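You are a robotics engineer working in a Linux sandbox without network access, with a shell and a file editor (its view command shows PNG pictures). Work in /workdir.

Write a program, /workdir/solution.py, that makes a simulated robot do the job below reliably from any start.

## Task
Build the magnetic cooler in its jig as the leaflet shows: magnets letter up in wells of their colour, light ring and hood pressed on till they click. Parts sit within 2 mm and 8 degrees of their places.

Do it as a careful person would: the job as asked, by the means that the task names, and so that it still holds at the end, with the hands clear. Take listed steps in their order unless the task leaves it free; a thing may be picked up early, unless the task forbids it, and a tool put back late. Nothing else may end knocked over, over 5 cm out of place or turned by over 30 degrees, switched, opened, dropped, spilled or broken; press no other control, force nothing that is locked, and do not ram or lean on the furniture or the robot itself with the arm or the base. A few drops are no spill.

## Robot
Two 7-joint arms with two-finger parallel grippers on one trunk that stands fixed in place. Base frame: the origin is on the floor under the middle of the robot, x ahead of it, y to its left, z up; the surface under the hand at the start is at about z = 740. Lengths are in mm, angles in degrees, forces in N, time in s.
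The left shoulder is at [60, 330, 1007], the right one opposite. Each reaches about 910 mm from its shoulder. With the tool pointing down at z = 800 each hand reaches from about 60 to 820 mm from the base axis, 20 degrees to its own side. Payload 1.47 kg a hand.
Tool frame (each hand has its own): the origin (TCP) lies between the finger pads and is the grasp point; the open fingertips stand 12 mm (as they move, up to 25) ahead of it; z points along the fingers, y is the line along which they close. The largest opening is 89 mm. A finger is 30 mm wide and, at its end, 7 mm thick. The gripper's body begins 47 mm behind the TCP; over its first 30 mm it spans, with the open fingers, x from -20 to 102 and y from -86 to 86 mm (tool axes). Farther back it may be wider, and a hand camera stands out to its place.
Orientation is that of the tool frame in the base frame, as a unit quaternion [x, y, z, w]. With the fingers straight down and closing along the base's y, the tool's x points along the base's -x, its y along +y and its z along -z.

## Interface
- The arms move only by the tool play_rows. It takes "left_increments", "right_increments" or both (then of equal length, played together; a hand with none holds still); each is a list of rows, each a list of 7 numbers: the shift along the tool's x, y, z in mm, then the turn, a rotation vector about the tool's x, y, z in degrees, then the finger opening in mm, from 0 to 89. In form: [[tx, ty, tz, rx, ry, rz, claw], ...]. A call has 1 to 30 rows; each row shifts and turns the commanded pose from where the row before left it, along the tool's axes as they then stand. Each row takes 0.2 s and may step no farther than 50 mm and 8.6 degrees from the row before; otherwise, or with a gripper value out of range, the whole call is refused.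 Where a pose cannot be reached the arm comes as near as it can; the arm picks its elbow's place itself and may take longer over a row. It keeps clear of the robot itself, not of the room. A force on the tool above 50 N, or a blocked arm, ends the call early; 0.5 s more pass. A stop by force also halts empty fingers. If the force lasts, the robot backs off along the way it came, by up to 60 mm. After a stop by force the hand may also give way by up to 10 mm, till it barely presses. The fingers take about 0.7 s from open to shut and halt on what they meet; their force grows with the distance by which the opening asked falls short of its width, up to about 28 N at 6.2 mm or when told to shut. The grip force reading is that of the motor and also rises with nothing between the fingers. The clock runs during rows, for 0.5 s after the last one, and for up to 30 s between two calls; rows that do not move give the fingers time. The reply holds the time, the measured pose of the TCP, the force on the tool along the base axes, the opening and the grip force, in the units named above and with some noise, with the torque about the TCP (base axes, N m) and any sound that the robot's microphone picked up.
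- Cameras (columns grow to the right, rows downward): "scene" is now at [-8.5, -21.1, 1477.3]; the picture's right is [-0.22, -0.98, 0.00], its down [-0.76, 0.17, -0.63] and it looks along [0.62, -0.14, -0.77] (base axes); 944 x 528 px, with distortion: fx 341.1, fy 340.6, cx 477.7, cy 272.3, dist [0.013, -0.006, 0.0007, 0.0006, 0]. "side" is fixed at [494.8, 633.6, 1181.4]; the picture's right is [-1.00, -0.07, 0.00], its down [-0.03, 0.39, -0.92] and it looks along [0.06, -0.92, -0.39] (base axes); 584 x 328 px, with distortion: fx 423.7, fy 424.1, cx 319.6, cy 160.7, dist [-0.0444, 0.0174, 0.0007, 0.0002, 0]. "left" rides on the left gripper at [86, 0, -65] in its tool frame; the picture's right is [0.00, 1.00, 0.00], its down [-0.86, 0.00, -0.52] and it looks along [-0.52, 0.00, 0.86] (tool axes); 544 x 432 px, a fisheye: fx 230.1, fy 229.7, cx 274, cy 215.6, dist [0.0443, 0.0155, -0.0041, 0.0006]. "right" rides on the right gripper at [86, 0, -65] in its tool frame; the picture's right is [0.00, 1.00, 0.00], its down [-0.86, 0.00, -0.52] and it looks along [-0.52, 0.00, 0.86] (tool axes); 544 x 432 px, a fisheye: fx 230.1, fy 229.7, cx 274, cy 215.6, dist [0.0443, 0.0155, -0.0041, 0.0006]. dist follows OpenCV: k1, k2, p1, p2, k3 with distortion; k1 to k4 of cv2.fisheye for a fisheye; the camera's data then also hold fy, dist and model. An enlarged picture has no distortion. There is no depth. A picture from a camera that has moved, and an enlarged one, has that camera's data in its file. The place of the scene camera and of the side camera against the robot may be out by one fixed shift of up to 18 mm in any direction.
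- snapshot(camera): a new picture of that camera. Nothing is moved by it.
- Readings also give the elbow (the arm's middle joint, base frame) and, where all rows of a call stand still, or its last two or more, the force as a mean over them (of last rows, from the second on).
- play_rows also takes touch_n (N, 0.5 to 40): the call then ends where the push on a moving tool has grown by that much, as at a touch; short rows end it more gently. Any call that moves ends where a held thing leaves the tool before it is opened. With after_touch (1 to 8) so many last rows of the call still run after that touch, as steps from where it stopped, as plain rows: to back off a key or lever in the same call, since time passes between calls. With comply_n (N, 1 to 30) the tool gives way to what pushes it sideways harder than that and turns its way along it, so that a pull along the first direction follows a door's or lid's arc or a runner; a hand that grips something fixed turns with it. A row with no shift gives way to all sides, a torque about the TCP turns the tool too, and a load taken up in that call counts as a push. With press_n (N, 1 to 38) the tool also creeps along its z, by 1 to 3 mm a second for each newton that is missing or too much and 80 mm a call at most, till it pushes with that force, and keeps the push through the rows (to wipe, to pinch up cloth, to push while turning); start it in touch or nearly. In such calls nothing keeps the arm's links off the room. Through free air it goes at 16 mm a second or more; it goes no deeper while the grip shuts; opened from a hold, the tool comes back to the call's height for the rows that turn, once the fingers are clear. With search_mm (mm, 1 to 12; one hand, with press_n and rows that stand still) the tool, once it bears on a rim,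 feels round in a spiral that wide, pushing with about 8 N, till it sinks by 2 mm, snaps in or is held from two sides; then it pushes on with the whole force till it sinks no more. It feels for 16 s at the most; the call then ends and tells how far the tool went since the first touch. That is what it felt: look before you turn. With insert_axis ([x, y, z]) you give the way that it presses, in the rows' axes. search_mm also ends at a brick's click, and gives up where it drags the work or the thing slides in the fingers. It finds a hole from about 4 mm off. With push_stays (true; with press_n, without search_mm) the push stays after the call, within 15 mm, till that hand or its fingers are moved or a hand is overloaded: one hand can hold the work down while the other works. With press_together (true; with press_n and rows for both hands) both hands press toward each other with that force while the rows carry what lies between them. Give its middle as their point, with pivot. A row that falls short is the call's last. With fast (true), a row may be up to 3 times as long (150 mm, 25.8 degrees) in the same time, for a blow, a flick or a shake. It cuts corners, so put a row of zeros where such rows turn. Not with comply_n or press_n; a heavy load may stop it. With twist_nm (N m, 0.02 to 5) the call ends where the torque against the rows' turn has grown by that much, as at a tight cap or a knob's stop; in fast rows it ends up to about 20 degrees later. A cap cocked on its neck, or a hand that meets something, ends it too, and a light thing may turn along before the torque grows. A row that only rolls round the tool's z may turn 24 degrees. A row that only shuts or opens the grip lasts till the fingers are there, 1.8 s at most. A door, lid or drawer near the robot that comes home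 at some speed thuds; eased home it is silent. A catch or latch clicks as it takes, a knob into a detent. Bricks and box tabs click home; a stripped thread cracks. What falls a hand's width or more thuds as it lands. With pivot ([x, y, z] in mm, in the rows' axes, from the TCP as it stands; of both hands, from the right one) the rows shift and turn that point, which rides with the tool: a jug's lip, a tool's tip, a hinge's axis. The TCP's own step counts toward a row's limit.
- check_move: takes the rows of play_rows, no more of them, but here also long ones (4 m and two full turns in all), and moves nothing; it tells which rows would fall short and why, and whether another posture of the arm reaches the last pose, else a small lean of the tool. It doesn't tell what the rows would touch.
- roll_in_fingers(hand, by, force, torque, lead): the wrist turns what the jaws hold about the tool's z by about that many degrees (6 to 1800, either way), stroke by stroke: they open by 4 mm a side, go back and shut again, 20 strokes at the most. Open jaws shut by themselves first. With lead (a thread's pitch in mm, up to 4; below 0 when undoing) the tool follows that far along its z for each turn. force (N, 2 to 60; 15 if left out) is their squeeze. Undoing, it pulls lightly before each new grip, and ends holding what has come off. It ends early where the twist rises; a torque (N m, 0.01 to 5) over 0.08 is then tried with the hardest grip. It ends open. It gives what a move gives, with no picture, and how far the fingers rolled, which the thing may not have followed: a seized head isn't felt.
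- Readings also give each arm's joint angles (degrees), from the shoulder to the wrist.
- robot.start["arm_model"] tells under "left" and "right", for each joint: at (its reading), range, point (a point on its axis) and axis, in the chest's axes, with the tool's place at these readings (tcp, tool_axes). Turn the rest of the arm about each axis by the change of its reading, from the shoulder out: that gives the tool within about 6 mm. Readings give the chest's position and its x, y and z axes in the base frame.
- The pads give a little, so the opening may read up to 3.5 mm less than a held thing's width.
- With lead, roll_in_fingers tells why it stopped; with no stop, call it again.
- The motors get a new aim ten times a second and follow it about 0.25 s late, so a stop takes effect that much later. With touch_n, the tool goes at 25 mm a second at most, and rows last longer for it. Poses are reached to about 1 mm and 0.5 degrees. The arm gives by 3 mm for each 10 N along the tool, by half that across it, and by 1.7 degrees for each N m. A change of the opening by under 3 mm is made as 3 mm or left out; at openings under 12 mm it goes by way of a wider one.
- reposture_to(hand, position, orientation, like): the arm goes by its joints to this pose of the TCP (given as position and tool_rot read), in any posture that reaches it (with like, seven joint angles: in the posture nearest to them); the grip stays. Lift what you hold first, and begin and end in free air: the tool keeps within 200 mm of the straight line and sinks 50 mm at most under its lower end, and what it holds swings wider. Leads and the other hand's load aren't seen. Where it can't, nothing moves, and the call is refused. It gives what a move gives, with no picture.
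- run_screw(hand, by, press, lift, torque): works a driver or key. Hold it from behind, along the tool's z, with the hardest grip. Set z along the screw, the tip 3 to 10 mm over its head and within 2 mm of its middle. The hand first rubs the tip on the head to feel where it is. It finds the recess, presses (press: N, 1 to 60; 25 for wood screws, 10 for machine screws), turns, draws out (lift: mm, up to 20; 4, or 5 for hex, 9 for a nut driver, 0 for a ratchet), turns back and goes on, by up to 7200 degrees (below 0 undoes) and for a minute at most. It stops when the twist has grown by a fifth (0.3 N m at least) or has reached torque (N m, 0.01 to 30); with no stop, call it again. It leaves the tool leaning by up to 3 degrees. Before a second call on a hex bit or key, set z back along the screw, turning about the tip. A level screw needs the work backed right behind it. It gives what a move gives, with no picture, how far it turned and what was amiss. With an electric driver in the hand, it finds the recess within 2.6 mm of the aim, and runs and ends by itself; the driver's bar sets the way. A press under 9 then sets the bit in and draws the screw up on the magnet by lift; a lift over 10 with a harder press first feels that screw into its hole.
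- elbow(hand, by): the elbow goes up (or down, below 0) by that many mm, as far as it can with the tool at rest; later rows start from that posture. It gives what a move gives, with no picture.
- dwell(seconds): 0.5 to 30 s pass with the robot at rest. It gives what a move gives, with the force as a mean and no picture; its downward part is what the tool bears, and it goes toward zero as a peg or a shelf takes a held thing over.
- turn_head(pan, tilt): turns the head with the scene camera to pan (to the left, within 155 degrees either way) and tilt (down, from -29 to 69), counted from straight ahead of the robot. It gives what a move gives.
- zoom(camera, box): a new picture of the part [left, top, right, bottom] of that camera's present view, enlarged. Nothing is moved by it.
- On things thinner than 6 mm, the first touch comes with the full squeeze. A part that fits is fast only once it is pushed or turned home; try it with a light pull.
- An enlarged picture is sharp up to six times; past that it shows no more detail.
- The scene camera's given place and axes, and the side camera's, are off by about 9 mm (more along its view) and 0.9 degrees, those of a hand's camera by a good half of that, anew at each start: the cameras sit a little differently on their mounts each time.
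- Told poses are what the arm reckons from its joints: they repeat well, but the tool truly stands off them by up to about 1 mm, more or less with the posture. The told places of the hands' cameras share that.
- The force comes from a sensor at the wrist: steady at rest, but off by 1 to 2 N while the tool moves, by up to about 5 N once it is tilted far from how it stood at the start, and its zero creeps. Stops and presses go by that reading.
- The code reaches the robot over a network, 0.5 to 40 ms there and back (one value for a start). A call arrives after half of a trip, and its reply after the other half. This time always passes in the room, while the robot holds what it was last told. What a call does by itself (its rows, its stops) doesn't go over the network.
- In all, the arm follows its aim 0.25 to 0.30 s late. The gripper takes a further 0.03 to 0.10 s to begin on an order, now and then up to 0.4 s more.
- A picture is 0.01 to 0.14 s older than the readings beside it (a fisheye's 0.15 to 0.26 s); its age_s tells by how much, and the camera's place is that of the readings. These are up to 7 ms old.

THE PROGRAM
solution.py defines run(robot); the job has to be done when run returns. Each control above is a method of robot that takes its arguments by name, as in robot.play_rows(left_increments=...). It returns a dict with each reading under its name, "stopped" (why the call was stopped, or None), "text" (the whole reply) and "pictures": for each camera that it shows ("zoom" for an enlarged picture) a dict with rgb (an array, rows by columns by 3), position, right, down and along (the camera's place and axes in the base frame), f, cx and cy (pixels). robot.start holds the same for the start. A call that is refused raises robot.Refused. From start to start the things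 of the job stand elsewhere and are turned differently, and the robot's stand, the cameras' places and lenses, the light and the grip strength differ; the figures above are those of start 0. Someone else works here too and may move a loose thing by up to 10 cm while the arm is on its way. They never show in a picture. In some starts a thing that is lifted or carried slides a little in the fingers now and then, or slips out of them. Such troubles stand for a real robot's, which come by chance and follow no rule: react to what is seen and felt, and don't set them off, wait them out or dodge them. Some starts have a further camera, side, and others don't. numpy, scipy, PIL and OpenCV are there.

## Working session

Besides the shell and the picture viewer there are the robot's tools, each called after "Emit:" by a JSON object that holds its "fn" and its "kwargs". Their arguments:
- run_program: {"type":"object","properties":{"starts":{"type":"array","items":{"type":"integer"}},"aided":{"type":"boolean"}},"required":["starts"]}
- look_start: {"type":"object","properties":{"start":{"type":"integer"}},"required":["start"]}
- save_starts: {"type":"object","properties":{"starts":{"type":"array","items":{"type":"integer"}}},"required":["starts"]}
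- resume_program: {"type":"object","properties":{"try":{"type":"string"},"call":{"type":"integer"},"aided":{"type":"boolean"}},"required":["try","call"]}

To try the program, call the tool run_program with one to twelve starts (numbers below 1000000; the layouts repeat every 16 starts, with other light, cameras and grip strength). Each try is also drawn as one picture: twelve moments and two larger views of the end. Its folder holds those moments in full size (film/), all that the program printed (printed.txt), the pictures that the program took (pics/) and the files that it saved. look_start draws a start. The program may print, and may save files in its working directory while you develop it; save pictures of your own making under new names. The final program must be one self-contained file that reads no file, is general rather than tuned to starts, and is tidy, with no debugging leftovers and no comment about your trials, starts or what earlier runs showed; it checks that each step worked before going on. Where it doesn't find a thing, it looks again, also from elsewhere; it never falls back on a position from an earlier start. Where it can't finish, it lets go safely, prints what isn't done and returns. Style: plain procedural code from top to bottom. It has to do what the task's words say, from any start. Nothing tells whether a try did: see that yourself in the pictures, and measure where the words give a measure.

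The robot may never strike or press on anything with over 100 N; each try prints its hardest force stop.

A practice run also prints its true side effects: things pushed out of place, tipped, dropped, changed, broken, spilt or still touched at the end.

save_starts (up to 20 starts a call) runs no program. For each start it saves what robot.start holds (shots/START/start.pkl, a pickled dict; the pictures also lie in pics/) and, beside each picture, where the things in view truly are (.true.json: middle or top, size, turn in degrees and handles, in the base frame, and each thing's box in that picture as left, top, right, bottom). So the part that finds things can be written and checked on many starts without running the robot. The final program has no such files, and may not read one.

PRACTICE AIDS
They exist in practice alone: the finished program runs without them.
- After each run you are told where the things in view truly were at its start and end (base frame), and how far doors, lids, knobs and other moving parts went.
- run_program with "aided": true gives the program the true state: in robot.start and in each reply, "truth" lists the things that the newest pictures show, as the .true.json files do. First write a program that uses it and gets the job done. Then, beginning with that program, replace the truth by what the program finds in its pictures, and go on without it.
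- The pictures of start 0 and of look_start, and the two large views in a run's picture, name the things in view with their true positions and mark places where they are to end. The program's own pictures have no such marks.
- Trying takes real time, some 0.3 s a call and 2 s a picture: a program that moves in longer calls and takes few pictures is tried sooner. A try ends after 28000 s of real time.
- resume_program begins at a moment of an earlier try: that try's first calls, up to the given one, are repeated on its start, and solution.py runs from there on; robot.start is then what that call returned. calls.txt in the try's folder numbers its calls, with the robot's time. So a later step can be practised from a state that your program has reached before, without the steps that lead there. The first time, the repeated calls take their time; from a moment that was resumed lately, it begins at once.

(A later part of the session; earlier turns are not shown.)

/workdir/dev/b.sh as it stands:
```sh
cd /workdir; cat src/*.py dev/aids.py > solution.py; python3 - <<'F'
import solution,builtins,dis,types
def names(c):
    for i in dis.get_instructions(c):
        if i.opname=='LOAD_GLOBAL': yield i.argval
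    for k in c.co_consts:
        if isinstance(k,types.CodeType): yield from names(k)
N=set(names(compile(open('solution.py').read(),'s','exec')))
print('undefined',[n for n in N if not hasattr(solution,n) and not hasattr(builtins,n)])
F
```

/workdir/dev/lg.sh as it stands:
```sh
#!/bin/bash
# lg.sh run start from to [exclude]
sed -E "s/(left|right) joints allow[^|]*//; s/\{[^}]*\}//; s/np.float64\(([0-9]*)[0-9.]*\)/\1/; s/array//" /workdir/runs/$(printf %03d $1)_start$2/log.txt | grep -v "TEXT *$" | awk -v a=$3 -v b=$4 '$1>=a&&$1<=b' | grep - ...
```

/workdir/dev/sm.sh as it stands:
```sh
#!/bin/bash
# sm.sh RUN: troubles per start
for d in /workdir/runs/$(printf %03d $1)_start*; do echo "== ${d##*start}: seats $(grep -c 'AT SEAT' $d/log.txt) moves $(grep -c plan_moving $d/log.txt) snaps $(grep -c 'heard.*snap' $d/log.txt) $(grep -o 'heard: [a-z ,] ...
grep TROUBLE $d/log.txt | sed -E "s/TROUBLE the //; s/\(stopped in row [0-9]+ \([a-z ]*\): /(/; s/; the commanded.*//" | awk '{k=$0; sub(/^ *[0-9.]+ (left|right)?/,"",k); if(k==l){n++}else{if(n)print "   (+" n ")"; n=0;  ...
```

Emit:
{"fn": "run_program", "kwargs": {"starts": [2000,2001,2002,2003,2004,2005,2006,2007,2008,2012,2014,2015]}}

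```text
start 2000: the program ran to its end; ended at 910 s after 504 calls; force stops 0; side effects: none; picture: runs/042_start2000/film.png
truly, at the start (base frame, mm): disc magnet middle [718.0, 15.0, 757.0], turned 57.0 degrees; disc magnet middle [571.0, -189.0, 757.0], turned -19.0 degrees; disc magnet middle [663.0, -263.0, 757.0], turned -176.0 degrees; disc magnet middle [568.0, 135.0, 746.0], turned 0.0 degrees; disc magnet middle [682.0, 45.0, 757.0], turned 138.0 degrees; disc magnet middle [526.0, -149.0, 757.0], turned -109.0 degrees; copper block middle [647.0, 138.0, 752.0], turned 143.0 degrees; cooling tile middle [655.0, -50.0, 762.0], turned -90.0 degrees; heat sink middle [680.0, -476.0, 762.0], turned -9.0 degrees; ring fan middle [722.0, -168.0, 756.0], turned 161.0 degrees; light ring middle [466.0, -120.0, 758.0], turned -14.0 degrees; grille hood middle [412.0, -288.0, 763.0], turned 150.0 degrees; cooler pallet middle [585.0, -180.0, 752.0], turned -90.0 degrees; cooler shell middle [625.0, -180.0, 764.0], turned -90.0 degrees; green-sealed box middle [698.0, 285.0, 807.0], turned -90.0 degrees; red-sealed box middle [756.0, 283.0, 807.0], turned -90.0 degrees
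truly, at the end (base frame, mm): disc magnet middle [608.0, -171.0, 769.0], turned 15.0 degrees; disc magnet middle [609.0, -189.0, 769.0], turned -3.0 degrees; disc magnet middle [626.0, -198.0, 769.0], turned -175.0 degrees; disc magnet middle [557.0, -103.0, 758.0], turned 160.0 degrees; disc magnet middle [641.0, -170.0, 769.0], turned 97.0 degrees; disc magnet middle [625.0, -161.0, 769.0], turned 118.0 degrees; copper block middle [647.0, 139.0, 752.0], turned 143.0 degrees; cooling tile middle [655.0, -50.0, 762.0], turned -90.0 degrees; heat sink middle [680.0, -476.0, 762.0], turned -9.0 degrees; ring fan middle [722.0, -168.0, 756.0], turned 161.0 degrees; light ring middle [466.0, -120.0, 758.0], turned -14.0 degrees; grille hood middle [412.0, -288.0, 763.0], turned 150.0 degrees; green-sealed box middle [698.0, 285.0, 807.0], turned -90.0 degrees; export carton back bottom flap middle [696.0, 535.0, 751.0], turned to 0.0 degrees (shut 90.0, open 0.0); export carton right bottom flap middle [700.0, 505.0, 744.0], turned to -0.0 degrees (shut 90.0, open 0.0); red-sealed box middle [756.0, 283.0, 807.0], turned -90.0 degrees
truly, parts that move: export carton back bottom flap turns from 90 (shut) to 0 (open) degrees: 0 at the start, 0 to 0 on the way, 0 at the end; export carton right bottom flap turns from 90 (shut) to 0 (open) degrees: -0 at the start, -0 to -0 on the way, -0 at the end
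Setback: the right hand can't get at the blue magnet.
Setback: the right hand can't get at the blue magnet.
Setback: the left hand can't get at the blue magnet.
Setback: the right hand can't get at the blue magnet.
Setback: the right hand can't get at the blue magnet.
Setback: the right hand can't get at the blue magnet.
Setback: the right hand can't get at the blue magnet.
Setback: the left hand can't get at the blue magnet.
Setback: the right hand can't get at the blue magnet.
Setback: the right hand can't get at the blue magnet.
Setback: the right hand can't get at the blue magnet.
Setback: the right hand can't get at the blue magnet.
Setback: the left hand can't get at the blue magnet.
Setback: the right hand can't get at the blue magnet.
Setback: the right hand can't get at the blue magnet.
Setback: the right hand can't get at the blue magnet.
Setback: the right hand can't get at the blue magnet.
Setback: the left hand can't get at the blue magnet.
Setback: the right hand can't get at the blue magnet.
Not done: blue magnet, copper block, cooling tile, light ring, heat sink, ring fan, grille hood.

start 2001: the program ran to its end; ended at 1589 s after 1137 calls; force stops 0; side effects: none; picture: runs/042_start2001/film.png
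truly, at the start (base frame, mm): disc magnet middle [522.0, -202.0, 757.0], turned -94.0 degrees; disc magnet middle [547.0, -65.0, 757.0], turned 125.0 degrees; disc magnet middle [636.0, -177.0, 757.0], turned 68.0 degrees; disc magnet middle [470.0, -100.0, 757.0], turned -57.0 degrees; disc magnet middle [426.0, 29.0, 757.0], turned -80.0 degrees; disc magnet middle [616.0, 56.0, 757.0], turned -129.0 degrees; copper block middle [381.0, 121.0, 759.0], turned 132.0 degrees; cooling tile middle [555.0, 0.0, 762.0], turned -90.0 degrees; heat sink middle [448.0, -292.0, 762.0], turned -35.0 degrees; ring fan middle [404.0, -371.0, 756.0], turned -126.0 degrees; light ring middle [365.0, -222.0, 758.0], turned -103.0 degrees; grille hood middle [606.0, -363.0, 766.0], turned -102.0 degrees; cooler pallet middle [485.0, -130.0, 752.0], turned -90.0 degrees; cooler shell middle [525.0, -130.0, 764.0], turned -90.0 degrees; green-sealed box middle [598.0, 335.0, 807.0], turned -90.0 degrees
truly, at the end (base frame, mm): disc magnet middle [509.0, -121.0, 769.0], turned -74.0 degrees; disc magnet middle [525.0, -111.0, 769.0], turned 107.0 degrees; disc magnet middle [525.0, -149.0, 769.0], turned 63.0 degrees; disc magnet middle [509.0, -140.0, 769.0], turned -35.0 degrees; disc magnet middle [542.0, -121.0, 769.0], turned -127.0 degrees; disc magnet middle [542.0, -140.0, 769.0], turned 100.0 degrees; copper block middle [526.0, -131.0, 770.0], turned 90.0 degrees; cooling tile middle [526.0, -131.0, 776.0], turned -90.0 degrees; heat sink middle [526.0, -131.0, 786.0], turned -90.0 degrees; ring fan middle [526.0, -131.0, 793.0], turned -97.0 degrees; light ring middle [525.0, -131.0, 770.0], turned -103.0 degrees; grille hood middle [525.0, -131.0, 786.0], turned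 -150.0 degrees; green-sealed box middle [598.0, 335.0, 807.0], turned -90.0 degrees; red-sealed box middle [656.0, 333.0, 807.0], turned -90.0 degrees; export carton right bottom flap middle [600.0, 555.0, 744.0], turned to -0.0 degrees (shut 90.0, open 0.0); export carton back bottom flap middle [596.0, 585.0, 751.0], turned to 0.0 degrees (shut 90.0, open 0.0)
truly, parts that move: export carton right bottom flap turns from 90 (shut) to 0 (open) degrees: -0 at the start, -0 to -0 on the way, -0 at the end; export carton back bottom flap turns from 90 (shut) to 0 (open) degrees: 0 at the start, 0 to 0 on the way, 0 at the end
Setback: the right arm didn't get to its goal (stopped in row 29 (right hand): the held thing left the tool; the commanded pose is now the measured one).
Setback: the copper block has slid in the fingers.
Setback: the grille hood has slid in the fingers.
Setback: the grille hood has slid in the fingers.
Setback: the grille hood wasn't where it was last seen.
Setback: the grille hood has slid in the fingers.
Setback: the grille hood has slid in the fingers.
Setback: the grille hood has slid in the fingers.
Setback: the grille hood has slid in the fingers.
The cooler is built.

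start 2002: the program ran to its end; ended at 1175 s after 829 calls; force stops 0; side effects: none; picture: runs/042_start2002/film.png
truly, at the start (base frame, mm): disc magnet middle [546.0, 44.0, 757.0], turned 60.0 degrees; disc magnet middle [585.0, 215.0, 757.0], turned 63.0 degrees; disc magnet middle [385.0, -103.0, 757.0], turned 51.0 degrees; disc magnet middle [470.0, 169.0, 758.0], turned 92.0 degrees; disc magnet middle [367.0, -51.0, 757.0], turned -178.0 degrees; disc magnet middle [475.0, 267.0, 757.0], turned -163.0 degrees; copper block middle [551.0, 137.0, 758.0], turned -106.0 degrees; cooling tile middle [555.0, 100.0, 762.0], turned -90.0 degrees; heat sink middle [447.0, -300.0, 762.0], turned 178.0 degrees; ring fan middle [486.0, -169.0, 756.0], turned 48.0 degrees; light ring middle [357.0, -199.0, 758.0], turned -127.0 degrees; grille hood middle [548.0, -316.0, 766.0], turned 70.0 degrees; green-sealed box middle [598.0, 435.0, 807.0], turned -90.0 degrees; cooler pallet middle [485.0, -30.0, 752.0], turned -90.0 degrees; red-sealed box middle [656.0, 433.0, 807.0], turned -90.0 degrees; cooler shell middle [525.0, -30.0, 764.0], turned -90.0 degrees
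truly, at the end (base frame, mm): disc magnet middle [542.0, -20.0, 769.0], turned 62.0 degrees; disc magnet middle [509.0, -39.0, 769.0], turned -162.0 degrees; disc magnet middle [509.0, -20.0, 769.0], turned 79.0 degrees; disc magnet middle [526.0, -11.0, 769.0], turned 136.0 degrees; disc magnet middle [526.0, -48.0, 769.0], turned -148.0 degrees; disc magnet middle [542.0, -39.0, 769.0], turned 153.0 degrees; copper block middle [526.0, -29.0, 770.0], turned -90.0 degrees; cooling tile middle [526.0, -29.0, 776.0], turned -90.0 degrees; heat sink middle [526.0, -30.0, 786.0], turned -180.0 degrees; ring fan middle [526.0, -29.0, 793.0], turned 63.0 degrees; light ring middle [526.0, -29.0, 770.0], turned -111.0 degrees; grille hood middle [526.0, -29.0, 786.0], turned 90.0 degrees; green-sealed box middle [598.0, 435.0, 807.0], turned -90.0 degrees; red-sealed box middle [656.0, 433.0, 807.0], turned -90.0 degrees; blue-sealed box middle [714.0, 435.0, 807.0], turned -90.0 degrees; ribbed foam stand middle [685.0, 435.0, 757.0], turned -90.0 degrees
Setback: the left arm didn't get to its goal (stopped in row 4 (left hand): the held thing left the tool; the commanded pose is now the measured one).
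Setback: the left arm didn't get to its goal (stopped in row 4 (left hand): the held thing left the tool; the commanded pose is now the measured one).
The cooler is built.

start 2003: the program ran to its end; ended at 1025 s after 665 calls; force stops 0; side effects: none; picture: runs/042_start2003/film.png
truly, at the start (base frame, mm): disc magnet middle [488.0, -145.0, 757.0], turned 117.0 degrees; disc magnet middle [584.0, 136.0, 757.0], turned 36.0 degrees; disc magnet middle [702.0, 15.0, 745.0], turned -67.0 degrees; disc magnet middle [541.0, -186.0, 757.0], turned 133.0 degrees; disc magnet middle [592.0, -60.0, 757.0], turned 49.0 degrees; disc magnet middle [639.0, 104.0, 757.0], turned 50.0 degrees; copper block middle [526.0, 23.0, 759.0], turned 84.0 degrees; cooling tile middle [605.0, 0.0, 762.0], turned -90.0 degrees; heat sink middle [665.0, -159.0, 762.0], turned 13.0 degrees; ring fan middle [663.0, -61.0, 756.0], turned -23.0 degrees; light ring middle [472.0, -214.0, 758.0], turned -5.0 degrees; grille hood middle [367.0, -258.0, 764.0], turned 75.0 degrees; cooler pallet middle [535.0, -130.0, 752.0], turned -90.0 degrees; cooler shell middle [575.0, -130.0, 764.0], turned -90.0 degrees; green-sealed box middle [648.0, 335.0, 807.0], turned -90.0 degrees; red-sealed box middle [706.0, 333.0, 807.0], turned -90.0 degrees
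truly, at the end (base frame, mm): disc magnet middle [592.0, -120.0, 769.0], turned 117.0 degrees; disc magnet middle [592.0, -139.0, 769.0], turned 63.0 degrees; disc magnet middle [576.0, -149.0, 769.0], turned -9.0 degrees; disc magnet middle [559.0, -139.0, 769.0], turned 67.0 degrees; disc magnet middle [560.0, -120.0, 769.0], turned 47.0 degrees; disc magnet middle [576.0, -111.0, 769.0], turned 65.0 degrees; copper block middle [576.0, -130.0, 770.0], turned 0.0 degrees; cooling tile middle [576.0, -130.0, 776.0], turned 180.0 degrees; heat sink middle [576.0, -129.0, 786.0], turned 0.0 degrees; ring fan middle [576.0, -130.0, 793.0], turned -38.0 degrees; light ring middle [576.0, -130.0, 770.0], turned -4.0 degrees; grille hood middle [576.0, -130.0, 786.0], turned 30.0 degrees; green-sealed box middle [648.0, 335.0, 807.0], turned -90.0 degrees; export carton right bottom flap middle [650.0, 555.0, 744.0], turned to -0.0 degrees (shut 90.0, open 0.0); export carton back bottom flap middle [646.0, 585.0, 751.0], turned to 0.0 degrees (shut 90.0, open 0.0); red-sealed box middle [706.0, 333.0, 807.0], turned -90.0 degrees
truly, parts that move: export carton right bottom flap turns from 90 (shut) to 0 (open) degrees: -0 at the start, -0 to -0 on the way, -0 at the end; export carton back bottom flap turns from 90 (shut) to 0 (open) degrees: 0 at the start, 0 to 0 on the way, 0 at the end
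Setback: the copper block wasn't where it was last seen.
Setback: the right arm didn't get to its goal (stopped in row 3 (right hand): the held thing left the tool; the commanded pose is now the measured one).
Setback: the right arm didn't get to its goal (it fell short).
Setback: the right arm didn't get to its goal (it fell short).
The cooler is built.

start 2004: the program ran to its end; ended at 1406 s after 909 calls; force stops 0; side effects: none; picture: runs/042_start2004/film.png
truly, at the start (base frame, mm): disc magnet middle [541.0, 9.0, 757.0], turned 56.0 degrees; disc magnet middle [495.0, 248.0, 757.0], turned 95.0 degrees; disc magnet middle [735.0, 195.0, 757.0], turned 157.0 degrees; disc magnet middle [674.0, 229.0, 757.0], turned 47.0 degrees; disc magnet middle [748.0, 241.0, 757.0], turned 44.0 degrees; copper block middle [667.0, 268.0, 758.0], turned -9.0 degrees; cooling tile middle [705.0, 100.0, 762.0], turned -90.0 degrees; heat sink middle [562.0, -133.0, 762.0], turned -44.0 degrees; ring fan middle [583.0, -207.0, 756.0], turned 78.0 degrees; light ring middle [518.0, 73.0, 758.0], turned 60.0 degrees; grille hood middle [725.0, -324.0, 766.0], turned -21.0 degrees
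truly, at the end (base frame, mm): disc magnet middle [675.0, -49.0, 769.0], turned 34.0 degrees; disc magnet middle [692.0, -40.0, 769.0], turned 169.0 degrees; disc magnet middle [676.0, -11.0, 769.0], turned 171.0 degrees; disc magnet middle [692.0, -21.0, 769.0], turned 138.0 degrees; disc magnet middle [659.0, -39.0, 769.0], turned 79.0 degrees; copper block middle [675.0, -30.0, 770.0], turned 0.0 degrees; cooling tile middle [676.0, -30.0, 776.0], turned -90.0 degrees; heat sink middle [676.0, -30.0, 786.0], turned -90.0 degrees; ring fan middle [676.0, -30.0, 793.0], turned 92.0 degrees; light ring middle [675.0, -30.0, 770.0], turned 29.0 degrees; grille hood middle [675.0, -30.0, 786.0], turned 30.0 degrees; green-sealed box middle [748.0, 435.0, 807.0], turned -90.0 degrees; red-sealed box middle [806.0, 433.0, 807.0], turned -90.0 degrees; export carton right bottom flap middle [750.0, 655.0, 744.0], turned to -0.0 degrees (shut 90.0, open 0.0)
truly, parts that move: export carton right bottom flap turns from 90 (shut) to 0 (open) degrees: -0 at the start, -0 to -0 on the way, -0 at the end
Setback: the left arm didn't get to its goal (stopped in row 14 (left hand): the held thing left the tool; the commanded pose is now the measured one).
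Setback: the blue magnet wasn't where it was last seen.
Setback: the right arm didn't get to its goal (stopped in row 5 (right hand): the held thing left the tool; the commanded pose is now the measured one).
Setback: the grille hood wasn't where it was last seen.
The cooler is built.

start 2005: the program ran to its end; ended at 659 s after 359 calls; force stops 0; side effects: none; picture: runs/042_start2005/film.png
truly, at the start (base frame, mm): disc magnet middle [468.0, 223.0, 745.0], turned -74.0 degrees; disc magnet middle [480.0, 190.0, 757.0], turned 45.0 degrees; disc magnet middle [532.0, -81.0, 757.0], turned -18.0 degrees; disc magnet middle [662.0, 256.0, 757.0], turned -172.0 degrees; disc magnet middle [563.0, -32.0, 757.0], turned 84.0 degrees; disc magnet middle [662.0, 308.0, 757.0], turned -139.0 degrees; copper block middle [514.0, 93.0, 758.0], turned -75.0 degrees; cooling tile middle [705.0, 150.0, 762.0], turned -90.0 degrees; heat sink middle [739.0, -233.0, 762.0], turned 115.0 degrees; ring fan middle [726.0, -149.0, 756.0], turned -132.0 degrees; light ring middle [614.0, -288.0, 758.0], turned -127.0 degrees; grille hood middle [780.0, 79.0, 766.0], turned -102.0 degrees; cooler pallet middle [635.0, 20.0, 752.0], turned -90.0 degrees; cooler shell middle [675.0, 20.0, 764.0], turned -90.0 degrees
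truly, at the end (base frame, mm): disc magnet middle [468.0, 223.0, 745.0], turned -74.0 degrees; disc magnet middle [480.0, 190.0, 757.0], turned 45.0 degrees; disc magnet middle [658.0, 29.0, 769.0], turned 7.0 degrees; disc magnet middle [662.0, 256.0, 757.0], turned -173.0 degrees; disc magnet middle [690.0, 29.0, 769.0], turned 98.0 degrees; disc magnet middle [662.0, 308.0, 757.0], turned -139.0 degrees; copper block middle [514.0, 93.0, 758.0], turned -75.0 degrees; cooling tile middle [705.0, 150.0, 762.0], turned -90.0 degrees; heat sink middle [739.0, -233.0, 762.0], turned 115.0 degrees; ring fan middle [726.0, -149.0, 756.0], turned -132.0 degrees; light ring middle [614.0, -288.0, 758.0], turned -127.0 degrees; grille hood middle [780.0, 79.0, 766.0], turned -102.0 degrees; green-sealed box middle [748.0, 485.0, 807.0], turned -90.0 degrees; red-sealed box middle [806.0, 483.0, 807.0], turned -90.0 degrees
Setback: can't see which way up the red magnet lies.
Setback: can't see which way up the red magnet lies.
Setback: can't see which way up the red magnet lies.
Setback: can't see which way up the red magnet lies.
Setback: can't see which way up the red magnet lies.
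Setback: can't see which way up the red magnet lies.
Setback: can't see which way up the red magnet lies.
Setback: can't see which way up the red magnet lies.
Setback: can't see which way up the red magnet lies.
Setback: can't see which way up the red magnet lies.
Setback: can't see which way up the red magnet lies.
Setback: can't see which way up the red magnet lies.
Setback: can't see which way up the red magnet lies.
Setback: can't see which way up the red magnet lies.
Setback: can't see which way up the red magnet lies.
Setback: can't see which way up the red magnet lies.
Setback: can't see which way up the red magnet lies.
Setback: can't see which way up the red magnet lies.
Setback: can't see which way up the red magnet lies.
Setback: can't see which way up the red magnet lies.
Not done: red magnet, blue magnet, blue magnet, blue magnet, copper block, cooling tile, light ring, heat sink, ring fan, grille hood.

start 2006: the program ran to its end; ended at 915 s after 654 calls; force stops 0; side effects: none; picture: runs/042_start2006/film.png
truly, at the start (base frame, mm): disc magnet middle [392.0, -5.0, 757.0], turned 124.0 degrees; disc magnet middle [364.0, 213.0, 757.0], turned 142.0 degrees; disc magnet middle [549.0, 174.0, 757.0], turned 71.0 degrees; disc magnet middle [420.0, 36.0, 757.0], turned -11.0 degrees; disc magnet middle [654.0, -58.0, 745.0], turned 22.0 degrees; disc magnet middle [331.0, 104.0, 757.0], turned -71.0 degrees; copper block middle [518.0, 57.0, 758.0], turned -141.0 degrees; cooling tile middle [555.0, 100.0, 762.0], turned -90.0 degrees; heat sink middle [464.0, -289.0, 762.0], turned -31.0 degrees; ring fan middle [379.0, -296.0, 756.0], turned 91.0 degrees; light ring middle [356.0, -111.0, 758.0], turned 121.0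 degrees; grille hood middle [596.0, -272.0, 766.0], turned 99.0 degrees; cooler shell middle [525.0, -30.0, 764.0], turned -90.0 degrees; cooler pallet middle [485.0, -30.0, 752.0], turned -90.0 degrees; green-sealed box middle [598.0, 435.0, 807.0], turned -90.0 degrees; red-sealed box middle [656.0, 433.0, 807.0], turned -90.0 degrees
truly, at the end (base frame, mm): disc magnet middle [542.0, -20.0, 769.0], turned 92.0 degrees; disc magnet middle [542.0, -39.0, 769.0], turned 37.0 degrees; disc magnet middle [526.0, -49.0, 769.0], turned 57.0 degrees; disc magnet middle [526.0, -11.0, 769.0], turned 49.0 degrees; disc magnet middle [510.0, -20.0, 769.0], turned -20.0 degrees; disc magnet middle [510.0, -39.0, 769.0], turned 79.0 degrees; copper block middle [526.0, -30.0, 770.0], turned 180.0 degrees; cooling tile middle [526.0, -30.0, 776.0], turned -90.0 degrees; heat sink middle [527.0, -30.0, 786.0], turned -90.0 degrees; ring fan middle [527.0, -30.0, 793.0], turned 121.0 degrees; light ring middle [526.0, -30.0, 770.0], turned 136.0 degrees; grille hood middle [526.0, -30.0, 786.0], turned 150.0 degrees; green-sealed box middle [598.0, 435.0, 807.0], turned -90.0 degrees; red-sealed box middle [656.0, 433.0, 807.0], turned -90.0 degrees; blue-sealed box middle [714.0, 435.0, 807.0], turned -90.0 degrees; ribbed foam stand middle [685.0, 435.0, 757.0], turned -90.0 degrees
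The cooler is built.

start 2007: the program ran to its end; ended at 985 s after 697 calls; force stops 0; side effects: none; picture: runs/042_start2007/film.png
truly, at the start (base frame, mm): disc magnet middle [544.0, 236.0, 757.0], turned 37.0 degrees; disc magnet middle [342.0, 217.0, 757.0], turned 18.0 degrees; disc magnet middle [527.0, 122.0, 757.0], turned 81.0 degrees; disc magnet middle [653.0, 208.0, 745.0], turned -144.0 degrees; disc magnet middle [638.0, -140.0, 757.0], turned -84.0 degrees; disc magnet middle [483.0, -117.0, 757.0], turned 6.0 degrees; copper block middle [425.0, 203.0, 758.0], turned -13.0 degrees; cooling tile middle [555.0, 150.0, 762.0], turned -90.0 degrees; heat sink middle [472.0, -187.0, 762.0], turned -133.0 degrees; ring fan middle [415.0, 44.0, 756.0], turned 1.0 degrees; light ring middle [371.0, -142.0, 758.0], turned 124.0 degrees; grille hood middle [389.0, -263.0, 766.0], turned 103.0 degrees; green-sealed box middle [598.0, 485.0, 807.0], turned -90.0 degrees; red-sealed box middle [656.0, 483.0, 807.0], turned -90.0 degrees; blue-sealed box middle [714.0, 485.0, 807.0], turned -90.0 degrees; ribbed foam stand middle [685.0, 485.0, 757.0], turned -90.0 degrees
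truly, at the end (base frame, mm): disc magnet middle [510.0, 30.0, 769.0], turned 12.0 degrees; disc magnet middle [526.0, 39.0, 769.0], turned -58.0 degrees; disc magnet middle [526.0, 1.0, 769.0], turned 66.0 degrees; disc magnet middle [542.0, 10.0, 769.0], turned -175.0 degrees; disc magnet middle [542.0, 30.0, 769.0], turned -69.0 degrees; disc magnet middle [510.0, 11.0, 769.0], turned -10.0 degrees; copper block middle [526.0, 20.0, 770.0], turned 0.0 degrees; cooling tile middle [526.0, 20.0, 776.0], turned -90.0 degrees; heat sink middle [526.0, 20.0, 786.0], turned 180.0 degrees; ring fan middle [526.0, 20.0, 793.0], turned -14.0 degrees; light ring middle [526.0, 20.0, 770.0], turned 153.0 degrees; grille hood middle [526.0, 20.0, 786.0], turned 150.0 degrees; green-sealed box middle [598.0, 485.0, 807.0], turned -90.0 degrees; red-sealed box middle [656.0, 483.0, 807.0], turned -90.0 degrees; blue-sealed box middle [714.0, 485.0, 807.0], turned -90.0 degrees; ribbed foam stand middle [685.0, 485.0, 757.0], turned -90.0 degrees
Setback: the red magnet wasn't where it was last seen.
The cooler is built.

start 2008: the program ran to its end; ended at 864 s after 592 calls; force stops 0; side effects: none; picture: runs/042_start2008/film.png
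truly, at the start (base frame, mm): disc magnet middle [403.0, 74.0, 757.0], turned -79.0 degrees; disc magnet middle [588.0, 85.0, 757.0], turned -147.0 degrees; disc magnet middle [649.0, -96.0, 757.0], turned -54.0 degrees; disc magnet middle [663.0, 24.0, 757.0], turned 128.0 degrees; disc magnet middle [652.0, -259.0, 757.0], turned -130.0 degrees; disc magnet middle [587.0, -187.0, 757.0], turned -51.0 degrees; copper block middle [486.0, -174.0, 758.0], turned -45.0 degrees; cooling tile middle [605.0, 0.0, 762.0], turned -90.0 degrees; heat sink middle [364.0, -119.0, 758.0], turned 18.0 degrees; ring fan middle [676.0, -417.0, 756.0], turned -43.0 degrees; light ring middle [470.0, 61.0, 759.0], turned 93.0 degrees; grille hood middle [566.0, -354.0, 766.0], turned -29.0 degrees; cooler pallet middle [535.0, -130.0, 752.0], turned -90.0 degrees; cooler shell middle [575.0, -130.0, 764.0], turned -90.0 degrees; green-sealed box middle [648.0, 335.0, 807.0], turned -90.0 degrees
truly, at the end (base frame, mm): disc magnet middle [577.0, -149.0, 769.0], turned -117.0 degrees; disc magnet middle [592.0, -138.0, 769.0], turned 80.0 degrees; disc magnet middle [592.0, -120.0, 769.0], turned -52.0 degrees; disc magnet middle [576.0, -111.0, 769.0], turned -7.0 degrees; disc magnet middle [559.0, -120.0, 769.0], turned -124.0 degrees; disc magnet middle [560.0, -140.0, 769.0], turned -118.0 degrees; copper block middle [576.0, -129.0, 770.0], turned -87.0 degrees; cooling tile middle [576.0, -129.0, 776.0], turned -88.0 degrees; heat sink middle [577.0, -130.0, 786.0], turned -88.0 degrees; ring fan middle [577.0, -130.0, 793.0], turned -12.0 degrees; light ring middle [576.0, -130.0, 770.0], turned 65.0 degrees; grille hood middle [576.0, -130.0, 786.0], turned -28.0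 degrees; green-sealed box middle [648.0, 335.0, 807.0], turned -90.0 degrees; export carton right bottom flap middle [650.0, 555.0, 744.0], turned to -0.0 degrees (shut 90.0, open 0.0); red-sealed box middle [706.0, 333.0, 807.0], turned -90.0 degrees; export carton back bottom flap middle [646.0, 585.0, 751.0], turned to 0.0 degrees (shut 90.0, open 0.0)
truly, parts that move: export carton right bottom flap turns from 90 (shut) to 0 (open) degrees: -0 at the start, -0 to -0 on the way, -0 at the end; export carton back bottom flap turns from 90 (shut) to 0 (open) degrees: 0 at the start, 0 to 0 on the way, 0 at the end
The cooler is built.

start 2012: the program ran to its end; ended at 933 s after 652 calls; force stops 0; side effects: none; picture: runs/042_start2012/film.png
truly, at the start (base frame, mm): disc magnet middle [736.0, 68.0, 757.0], turned -32.0 degrees; disc magnet middle [430.0, 64.0, 757.0], turned 120.0 degrees; disc magnet middle [598.0, 10.0, 757.0], turned -94.0 degrees; disc magnet middle [574.0, -163.0, 757.0], turned -149.0 degrees; disc magnet middle [676.0, 149.0, 757.0], turned -45.0 degrees; disc magnet middle [466.0, 41.0, 757.0], turned 71.0 degrees; copper block middle [605.0, 77.0, 758.0], turned -174.0 degrees; cooling tile middle [655.0, 0.0, 762.0], turned -90.0 degrees; heat sink middle [505.0, -186.0, 762.0], turned 154.0 degrees; ring fan middle [728.0, -146.0, 756.0], turned 9.0 degrees; light ring middle [663.0, -324.0, 758.0], turned 94.0 degrees; grille hood middle [724.0, -53.0, 766.0], turned -179.0 degrees; cooler pallet middle [585.0, -130.0, 752.0], turned -90.0 degrees; cooler shell middle [625.0, -130.0, 764.0], turned -90.0 degrees; green-sealed box middle [698.0, 335.0, 807.0], turned -90.0 degrees; red-sealed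 box middle [756.0, 333.0, 807.0], turned -90.0 degrees
truly, at the end (base frame, mm): disc magnet middle [609.0, -120.0, 769.0], turned 2.0 degrees; disc magnet middle [643.0, -140.0, 769.0], turned -14.0 degrees; disc magnet middle [642.0, -121.0, 769.0], turned -110.0 degrees; disc magnet middle [609.0, -140.0, 769.0], turned -160.0 degrees; disc magnet middle [626.0, -149.0, 769.0], turned -86.0 degrees; disc magnet middle [626.0, -111.0, 769.0], turned -78.0 degrees; copper block middle [626.0, -130.0, 770.0], turned 90.0 degrees; cooling tile middle [626.0, -131.0, 776.0], turned -90.0 degrees; heat sink middle [626.0, -131.0, 786.0], turned 90.0 degrees; ring fan middle [626.0, -131.0, 793.0], turned 8.0 degrees; light ring middle [626.0, -130.0, 770.0], turned 109.0 degrees; grille hood middle [626.0, -130.0, 786.0], turned 150.0 degrees; green-sealed box middle [698.0, 335.0, 807.0], turned -90.0 degrees; export carton right bottom flap middle [700.0, 555.0, 744.0], turned to -0.0 degrees (shut 90.0, open 0.0); export carton back bottom flap middle [696.0, 585.0, 751.0], turned to 0.0 degrees (shut 90.0, open 0.0); red-sealed box middle [756.0, 333.0, 807.0], turned -90.0 degrees
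truly, parts that move: export carton right bottom flap turns from 90 (shut) to 0 (open) degrees: -0 at the start, -0 to -0 on the way, -0 at the end; export carton back bottom flap turns from 90 (shut) to 0 (open) degrees: 0 at the start, 0 to 0 on the way, 0 at the end
The cooler is built.

start 2014: the program ran to its end; ended at 1341 s after 864 calls; force stops 0; side effects: none; picture: runs/042_start2014/film.png
truly, at the start (base frame, mm): disc magnet middle [298.0, 78.0, 745.0], turned -127.0 degrees; disc magnet middle [613.0, 130.0, 757.0], turned -79.0 degrees; disc magnet middle [340.0, 155.0, 757.0], turned 62.0 degrees; disc magnet middle [382.0, -156.0, 757.0], turned 144.0 degrees; disc magnet middle [359.0, 32.0, 757.0], turned -61.0 degrees; disc magnet middle [370.0, 223.0, 757.0], turned 62.0 degrees; copper block middle [438.0, -60.0, 758.0], turned 164.0 degrees; cooling tile middle [555.0, 50.0, 762.0], turned -90.0 degrees; heat sink middle [599.0, -325.0, 762.0], turned -145.0 degrees; ring fan middle [328.0, -268.0, 756.0], turned -32.0 degrees; light ring middle [501.0, -388.0, 758.0], turned 54.0 degrees; grille hood middle [591.0, -170.0, 766.0], turned -127.0 degrees; cooler shell middle [525.0, -80.0, 764.0], turned -90.0 degrees; cooler pallet middle [485.0, -80.0, 752.0], turned -90.0 degrees; green-sealed box middle [598.0, 385.0, 807.0], turned -90.0 degrees; red-sealed box middle [656.0, 383.0, 807.0], turned -90.0 degrees
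truly, at the end (base frame, mm): disc magnet middle [543.0, -70.0, 769.0], turned 131.0 degrees; disc magnet middle [510.0, -89.0, 769.0], turned -34.0 degrees; disc magnet middle [510.0, -70.0, 769.0], turned 32.0 degrees; disc magnet middle [526.0, -61.0, 769.0], turned -93.0 degrees; disc magnet middle [526.0, -99.0, 769.0], turned -92.0 degrees; disc magnet middle [543.0, -89.0, 769.0], turned 59.0 degrees; copper block middle [526.0, -80.0, 770.0], turned 91.0 degrees; cooling tile middle [526.0, -80.0, 776.0], turned -89.0 degrees; heat sink middle [599.0, -325.0, 762.0], turned -145.0 degrees; ring fan middle [328.0, -268.0, 756.0], turned -32.0 degrees; light ring middle [501.0, -388.0, 758.0], turned 54.0 degrees; grille hood middle [591.0, -170.0, 766.0], turned -127.0 degrees; green-sealed box middle [598.0, 385.0, 807.0], turned -90.0 degrees; red-sealed box middle [656.0, 383.0, 807.0], turned -90.0 degrees; blue-sealed box middle [714.0, 385.0, 807.0], turned -90.0 degrees; export carton right bottom flap middle [600.0, 605.0, 744.0], turned to -0.0 degrees (shut 90.0, open 0.0)
truly, parts that move: export carton right bottom flap turns from 90 (shut) to 0 (open) degrees: -0 at the start, -0 to -0 on the way, -0 at the end
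Setback: the blue magnet is no longer there.
Setback: the blue magnet wasn't where it was last seen.
Setback: the cooling tile wasn't where it was last seen.
Setback: the cooling tile wasn't where it was last seen.
Setback: the cooling tile wasn't where it was last seen.
Setback: the cooling tile wasn't where it was last seen.
Setback: the right hand met something on its way down.
Setback: the cooling tile is no longer there.
Setback: the cooling tile is no longer there.
Setback: the right hand can't get at the cooling tile.
Setback: the cooling tile wasn't where it was last seen.
Setback: the cooling tile wasn't where it was last seen.
Setback: the cooling tile wasn't where it was last seen.
Setback: the cooling tile wasn't where it was last seen.
Setback: the cooling tile wasn't where it was last seen.
Setback: the cooling tile wasn't where it was last seen.
Setback: the cooling tile is no longer there.
Setback: the cooling tile is no longer there.
Setback: the cooling tile is no longer there.
Setback: the cooling tile wasn't where it was last seen.
Setback: the cooling tile wasn't where it was last seen.
Not done: cooling tile, light ring, heat sink, ring fan, grille hood.

start 2015: the program ran to its end; ended at 1060 s after 732 calls; force stops 0; side effects: none; picture: runs/042_start2015/film.png
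truly, at the start (base frame, mm): disc magnet middle [409.0, -156.0, 757.0], turned -10.0 degrees; disc magnet middle [640.0, 105.0, 757.0], turned -60.0 degrees; disc magnet middle [589.0, 162.0, 757.0], turned 158.0 degrees; disc magnet middle [601.0, 108.0, 757.0], turned -177.0 degrees; disc magnet middle [430.0, -305.0, 757.0], turned -128.0 degrees; disc magnet middle [598.0, -46.0, 757.0], turned 0.0 degrees; copper block middle [706.0, -133.0, 750.0], turned 27.0 degrees; cooling tile middle [605.0, 0.0, 762.0], turned -90.0 degrees; heat sink middle [368.0, -221.0, 760.0], turned 16.0 degrees; ring fan middle [537.0, 15.0, 757.0], turned -170.0 degrees; light ring middle [431.0, -68.0, 758.0], turned 120.0 degrees; grille hood middle [465.0, -231.0, 766.0], turned 76.0 degrees; green-sealed box middle [648.0, 335.0, 807.0], turned -90.0 degrees; cooler pallet middle [535.0, -130.0, 752.0], turned -90.0 degrees; cooler shell middle [575.0, -130.0, 764.0], turned -90.0 degrees; red-sealed box middle [706.0, 333.0, 807.0], turned -90.0 degrees
truly, at the end (base frame, mm): disc magnet middle [592.0, -120.0, 769.0], turned -29.0 degrees; disc magnet middle [592.0, -139.0, 769.0], turned 10.0 degrees; disc magnet middle [559.0, -120.0, 769.0], turned 124.0 degrees; disc magnet middle [575.0, -110.0, 769.0], turned 56.0 degrees; disc magnet middle [576.0, -149.0, 769.0], turned -123.0 degrees; disc magnet middle [559.0, -139.0, 769.0], turned -102.0 degrees; copper block middle [576.0, -129.0, 770.0], turned -89.0 degrees; cooling tile middle [576.0, -130.0, 776.0], turned -179.0 degrees; heat sink middle [576.0, -130.0, 786.0], turned -90.0 degrees; ring fan middle [576.0, -130.0, 793.0], turned 175.0 degrees; light ring middle [576.0, -129.0, 770.0], turned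 106.0 degrees; grille hood middle [576.0, -129.0, 786.0], turned 90.0 degrees; green-sealed box middle [648.0, 335.0, 807.0], turned -90.0 degrees; export carton right bottom flap middle [650.0, 555.0, 744.0], turned to -0.0 degrees (shut 90.0, open 0.0); red-sealed box middle [706.0, 333.0, 807.0], turned -90.0 degrees; export carton back bottom flap middle [646.0, 585.0, 751.0], turned to 0.0 degrees (shut 90.0, open 0.0)
truly, parts that move: export carton right bottom flap turns from 90 (shut) to 0 (open) degrees: -0 at the start, -0 to -0 on the way, -0 at the end; export carton back bottom flap turns from 90 (shut) to 0 (open) degrees: 0 at the start, 0 to 0 on the way, 0 at the end
Setback: the right arm didn't get to its goal (stopped in row 5 (right hand): the held thing left the tool; the commanded pose is now the measured one).
Setback: the right arm didn't get to its goal (stopped in row 4 (right hand): the held thing left the tool; the commanded pose is now the measured one).
The cooler is built.
```

```bash
cd /workdir && bash dev/b.sh && cat >> solution.py <<'F'
_std=still_to_do
def still_to_do():
    s=_std()
    return s if s[0]!='light ring' and open('log.txt').read().count('TROUBLE')<6 else []
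F
```

```text
undefined []
```

Emit:
{"fn": "run_program", "kwargs": {"starts": [2000,2005,2014]}}

```text
start 2000: the program ran to its end; ended at 690 s after 458 calls; force stops 0; side effects: none; picture: runs/043_start2000/film.png
truly, at the start (base frame, mm): disc magnet middle [718.0, 15.0, 757.0], turned 57.0 degrees; disc magnet middle [571.0, -189.0, 757.0], turned -19.0 degrees; disc magnet middle [663.0, -263.0, 757.0], turned -176.0 degrees; disc magnet middle [568.0, 135.0, 746.0], turned 0.0 degrees; disc magnet middle [682.0, 45.0, 757.0], turned 138.0 degrees; disc magnet middle [526.0, -149.0, 757.0], turned -109.0 degrees; copper block middle [647.0, 138.0, 752.0], turned 143.0 degrees; cooling tile middle [655.0, -50.0, 762.0], turned -90.0 degrees; heat sink middle [680.0, -476.0, 762.0], turned -9.0 degrees; ring fan middle [722.0, -168.0, 756.0], turned 161.0 degrees; light ring middle [466.0, -120.0, 758.0], turned -14.0 degrees; grille hood middle [412.0, -288.0, 763.0], turned 150.0 degrees; cooler pallet middle [585.0, -180.0, 752.0], turned -90.0 degrees; cooler shell middle [625.0, -180.0, 764.0], turned -90.0 degrees; green-sealed box middle [698.0, 285.0, 807.0], turned -90.0 degrees; red-sealed box middle [756.0, 283.0, 807.0], turned -90.0 degrees
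truly, at the end (base frame, mm): disc magnet middle [608.0, -171.0, 769.0], turned 12.0 degrees; disc magnet middle [608.0, -191.0, 769.0], turned 11.0 degrees; disc magnet middle [625.0, -200.0, 769.0], turned -176.0 degrees; disc magnet middle [568.0, 135.0, 746.0], turned 0.0 degrees; disc magnet middle [641.0, -171.0, 769.0], turned -128.0 degrees; disc magnet middle [624.0, -162.0, 769.0], turned -167.0 degrees; copper block middle [647.0, 139.0, 752.0], turned 143.0 degrees; cooling tile middle [655.0, -50.0, 762.0], turned -90.0 degrees; heat sink middle [680.0, -476.0, 762.0], turned -9.0 degrees; ring fan middle [722.0, -168.0, 756.0], turned 161.0 degrees; light ring middle [466.0, -120.0, 758.0], turned -14.0 degrees; grille hood middle [412.0, -288.0, 763.0], turned 150.0 degrees; green-sealed box middle [698.0, 285.0, 807.0], turned -90.0 degrees; export carton back bottom flap middle [696.0, 535.0, 751.0], turned to 0.0 degrees (shut 90.0, open 0.0); export carton right bottom flap middle [700.0, 505.0, 744.0], turned to -0.0 degrees (shut 90.0, open 0.0); red-sealed box middle [756.0, 283.0, 807.0], turned -90.0 degrees
truly, parts that move: export carton back bottom flap turns from 90 (shut) to 0 (open) degrees: 0 at the start, 0 to 0 on the way, 0 at the end; export carton right bottom flap turns from 90 (shut) to 0 (open) degrees: -0 at the start, -0 to -0 on the way, -0 at the end
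The cooler is built.

start 2005: the program ran to its end; ended at 340 s after 217 calls; force stops 0; side effects: none; picture: runs/043_start2005/film.png
truly, at the start (base frame, mm): disc magnet middle [468.0, 223.0, 745.0], turned -74.0 degrees; disc magnet middle [480.0, 190.0, 757.0], turned 45.0 degrees; disc magnet middle [532.0, -81.0, 757.0], turned -18.0 degrees; disc magnet middle [662.0, 256.0, 757.0], turned -172.0 degrees; disc magnet middle [563.0, -32.0, 757.0], turned 84.0 degrees; disc magnet middle [662.0, 308.0, 757.0], turned -139.0 degrees; copper block middle [514.0, 93.0, 758.0], turned -75.0 degrees; cooling tile middle [705.0, 150.0, 762.0], turned -90.0 degrees; heat sink middle [739.0, -233.0, 762.0], turned 115.0 degrees; ring fan middle [726.0, -149.0, 756.0], turned -132.0 degrees; light ring middle [614.0, -288.0, 758.0], turned -127.0 degrees; grille hood middle [780.0, 79.0, 766.0], turned -102.0 degrees; cooler pallet middle [635.0, 20.0, 752.0], turned -90.0 degrees; cooler shell middle [675.0, 20.0, 764.0], turned -90.0 degrees
truly, at the end (base frame, mm): disc magnet middle [468.0, 223.0, 745.0], turned -74.0 degrees; disc magnet middle [480.0, 190.0, 757.0], turned 45.0 degrees; disc magnet middle [658.0, 29.0, 769.0], turned 10.0 degrees; disc magnet middle [662.0, 256.0, 757.0], turned -173.0 degrees; disc magnet middle [692.0, 29.0, 769.0], turned 98.0 degrees; disc magnet middle [662.0, 308.0, 757.0], turned -139.0 degrees; copper block middle [514.0, 93.0, 758.0], turned -75.0 degrees; cooling tile middle [705.0, 150.0, 762.0], turned -90.0 degrees; heat sink middle [739.0, -233.0, 762.0], turned 115.0 degrees; ring fan middle [726.0, -149.0, 756.0], turned -132.0 degrees; light ring middle [614.0, -288.0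, 758.0], turned -127.0 degrees; grille hood middle [780.0, 79.0, 766.0], turned -102.0 degrees; green-sealed box middle [748.0, 485.0, 807.0], turned -90.0 degrees; red-sealed box middle [806.0, 483.0, 807.0], turned -90.0 degrees
The cooler is built.

start 2014: the program ran to its end; ended at 825 s after 532 calls; force stops 0; side effects: none; picture: runs/043_start2014/film.png
truly, at the start (base frame, mm): disc magnet middle [298.0, 78.0, 745.0], turned -127.0 degrees; disc magnet middle [613.0, 130.0, 757.0], turned -79.0 degrees; disc magnet middle [340.0, 155.0, 757.0], turned 62.0 degrees; disc magnet middle [382.0, -156.0, 757.0], turned 144.0 degrees; disc magnet middle [359.0, 32.0, 757.0], turned -61.0 degrees; disc magnet middle [370.0, 223.0, 757.0], turned 62.0 degrees; copper block middle [438.0, -60.0, 758.0], turned 164.0 degrees; cooling tile middle [555.0, 50.0, 762.0], turned -90.0 degrees; heat sink middle [599.0, -325.0, 762.0], turned -145.0 degrees; ring fan middle [328.0, -268.0, 756.0], turned -32.0 degrees; light ring middle [501.0, -388.0, 758.0], turned 54.0 degrees; grille hood middle [591.0, -170.0, 766.0], turned -127.0 degrees; cooler shell middle [525.0, -80.0, 764.0], turned -90.0 degrees; cooler pallet middle [485.0, -80.0, 752.0], turned -90.0 degrees; green-sealed box middle [598.0, 385.0, 807.0], turned -90.0 degrees; red-sealed box middle [656.0, 383.0, 807.0], turned -90.0 degrees
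truly, at the end (base frame, mm): disc magnet middle [510.0, -70.0, 769.0], turned 117.0 degrees; disc magnet middle [526.0, -61.0, 769.0], turned -50.0 degrees; disc magnet middle [543.0, -70.0, 769.0], turned 32.0 degrees; disc magnet middle [509.0, -89.0, 769.0], turned 98.0 degrees; disc magnet middle [526.0, -99.0, 769.0], turned -92.0 degrees; disc magnet middle [543.0, -89.0, 769.0], turned 60.0 degrees; copper block middle [526.0, -80.0, 770.0], turned 90.0 degrees; cooling tile middle [526.0, -80.0, 776.0], turned -90.0 degrees; heat sink middle [599.0, -325.0, 762.0], turned -145.0 degrees; ring fan middle [328.0, -268.0, 756.0], turned -32.0 degrees; light ring middle [501.0, -388.0, 758.0], turned 54.0 degrees; grille hood middle [591.0, -170.0, 766.0], turned -127.0 degrees; green-sealed box middle [598.0, 385.0, 807.0], turned -90.0 degrees; red-sealed box middle [656.0, 383.0, 807.0], turned -90.0 degrees; blue-sealed box middle [714.0, 385.0, 807.0], turned -90.0 degrees; export carton right bottom flap middle [600.0, 605.0, 744.0], turned to -0.0 degrees (shut 90.0, open 0.0)
truly, parts that move: export carton right bottom flap turns from 90 (shut) to 0 (open) degrees: -0 at the start, -0 to -0 on the way, -0 at the end
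The cooler is built.
```

```bash
cd /workdir; bash dev/sm.sh 43 8
```

```text
== 2000: seats 5 moves 1 snaps 0 
 292.9 red magnet wasn't where it was last seen
 451.5 right arm didn't get to its goal (the held thing left the tool
 546.8 blue magnet wasn't where it was last seen
   (+3)
== 2005: seats 2 moves 0 snaps 0 
 223.9 TROUBLE can't see which way up the red magnet lies
   (+5)
== 2014: seats 8 moves 2 snaps 0 
 173.6 red magnet wasn't where it was last seen
   (+1)
```

```bash
cd /workdir && bash dev/lg.sh 43 2005 195 290 "steady\|bear \|free " | cut -c1-120; bash dev/lg.sh 43 2000 500 700 "steady\|bear \|free \|found [rghlc]" | cut -c1-120; grep "mount\|bias" runs/043_start2000/log.txt | sed -n '7p;14,15p' | cut -c1-150; python3 - <<'F'
import cv2,glob,numpy as np
a=[f for f in sorted(glob.glob('/workdir/runs/043_start2005/k*.jpg')) if int(f.split('/')[-1][1:5])>200][:4]
b=[f for f in sorted(glob.glob('/workdir/runs/043_start2000/k*.jpg')) if int(f.split('/')[-1][1:5])>520][:4]
cv2.imwrite('/tmp/a.png',np.vstack([np.hstack([cv2.imread(f) for f in r]) for r in (a,b)]))
F
```

```text
 214.9 inspect left red magnet [0.39 0.2 0.87 0.86] [467.79 222.74 745.66] 0.0 
 214.9 colour 0.63
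 223.9 TROUBLE can't see which way up the red magnet lies
 232.1 inspect left red magnet [0.33 0.31 0.85 0.86] [467.66 222.77 745.33] 0.0 
 232.1 colour 0.59
 241.7 TROUBLE can't see which way up the red magnet lies
 256.0 inspect right red magnet [0.13 0.01 0.83 0.83] [467.87 222.95 744.72] 0.0 
 256.0 colour 0.66
 267.7 TROUBLE can't see which way up the red magnet lies
 282.6 inspect left red magnet [0.15 0.18 0.87 0.87] [467.66 222.71 745.33] 0.0 
 282.6 colour 0.57
 505.7 inspect right blue magnet [0.5 0.57 0.58 0.59 0.56] [624.58 -162.04 768.19] 0.5 
 505.7 colour 0.4
 505.7 marked 38.94 0.79
 505.7 assembly 0.56 [-0.19 -0.88 -0.04 0.29]
 505.7 AT SEAT blue magnet [-0.26 -0.3 0.43 -0.43 -0.18 0.23] 0
 505.7 fitted red magnet 0.61 [-0.33 0.01 0.29] 0.59
 505.7 fitted red magnet 0.62 [-0.04 -0.09 0.38] 0.48
 505.7 fitted red magnet 0.58 [0.18 -0.48 0.72] 0.49
 505.7 fitted blue magnet 0.57 [0.03 -0.54 0.41] 0.42
 527.4 inspect right blue magnet [11.83 0.06 0.29 0.33] [567.9 135.4 743.16] 11.83 
 546.8 found blue magnet 0.17/0.08 [569. 129. 761.]
 546.8 TROUBLE the blue magnet wasn't where it was last seen
 572.6 inspect right blue magnet [85.28 0.07 0.29 0.45] [566.89 135.11 744.4 ] 85.28 
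 590.9 found blue magnet 0.08/0.08 [569. 129. 761.]
 590.9 TROUBLE the blue magnet wasn't where it was last seen
 611.4 inspect left blue magnet [21.74 0.12 0.22 0.27] [567.19 135.16 743.42] 21.74 
 629.4 found blue magnet 0.08/0.34 [660. 125. 761.]
 629.4 TROUBLE the blue magnet wasn't where it was last seen
 656.1 inspect left blue magnet [9.29 -0. 0.19 0.19 0.1 ] [654.33 135.95 743.98] 9.29 
 675.3 found blue magnet 0.05/0.33 [629. 124. 761.]
 675.3 TROUBLE the blue magnet wasn't where it was last seen
  50.0 mount right [-0.4   1.61 -7.77 -0.04 -0.11  0.31  0.    0.   -0.   -0.   -0.    0.  ] 2.22
  86.1 mount left [ 5.08 -2.93 10.25 -0.14 -0.36  0.41  0.07 -0.09  0.   -0.01  0.    0.  ] 2.93
  86.1 bias [ 0.07 -0.02 -1.1 ] wells [ 19.53 -14.24  18.77 -13.23  19.22 -14.37]
```

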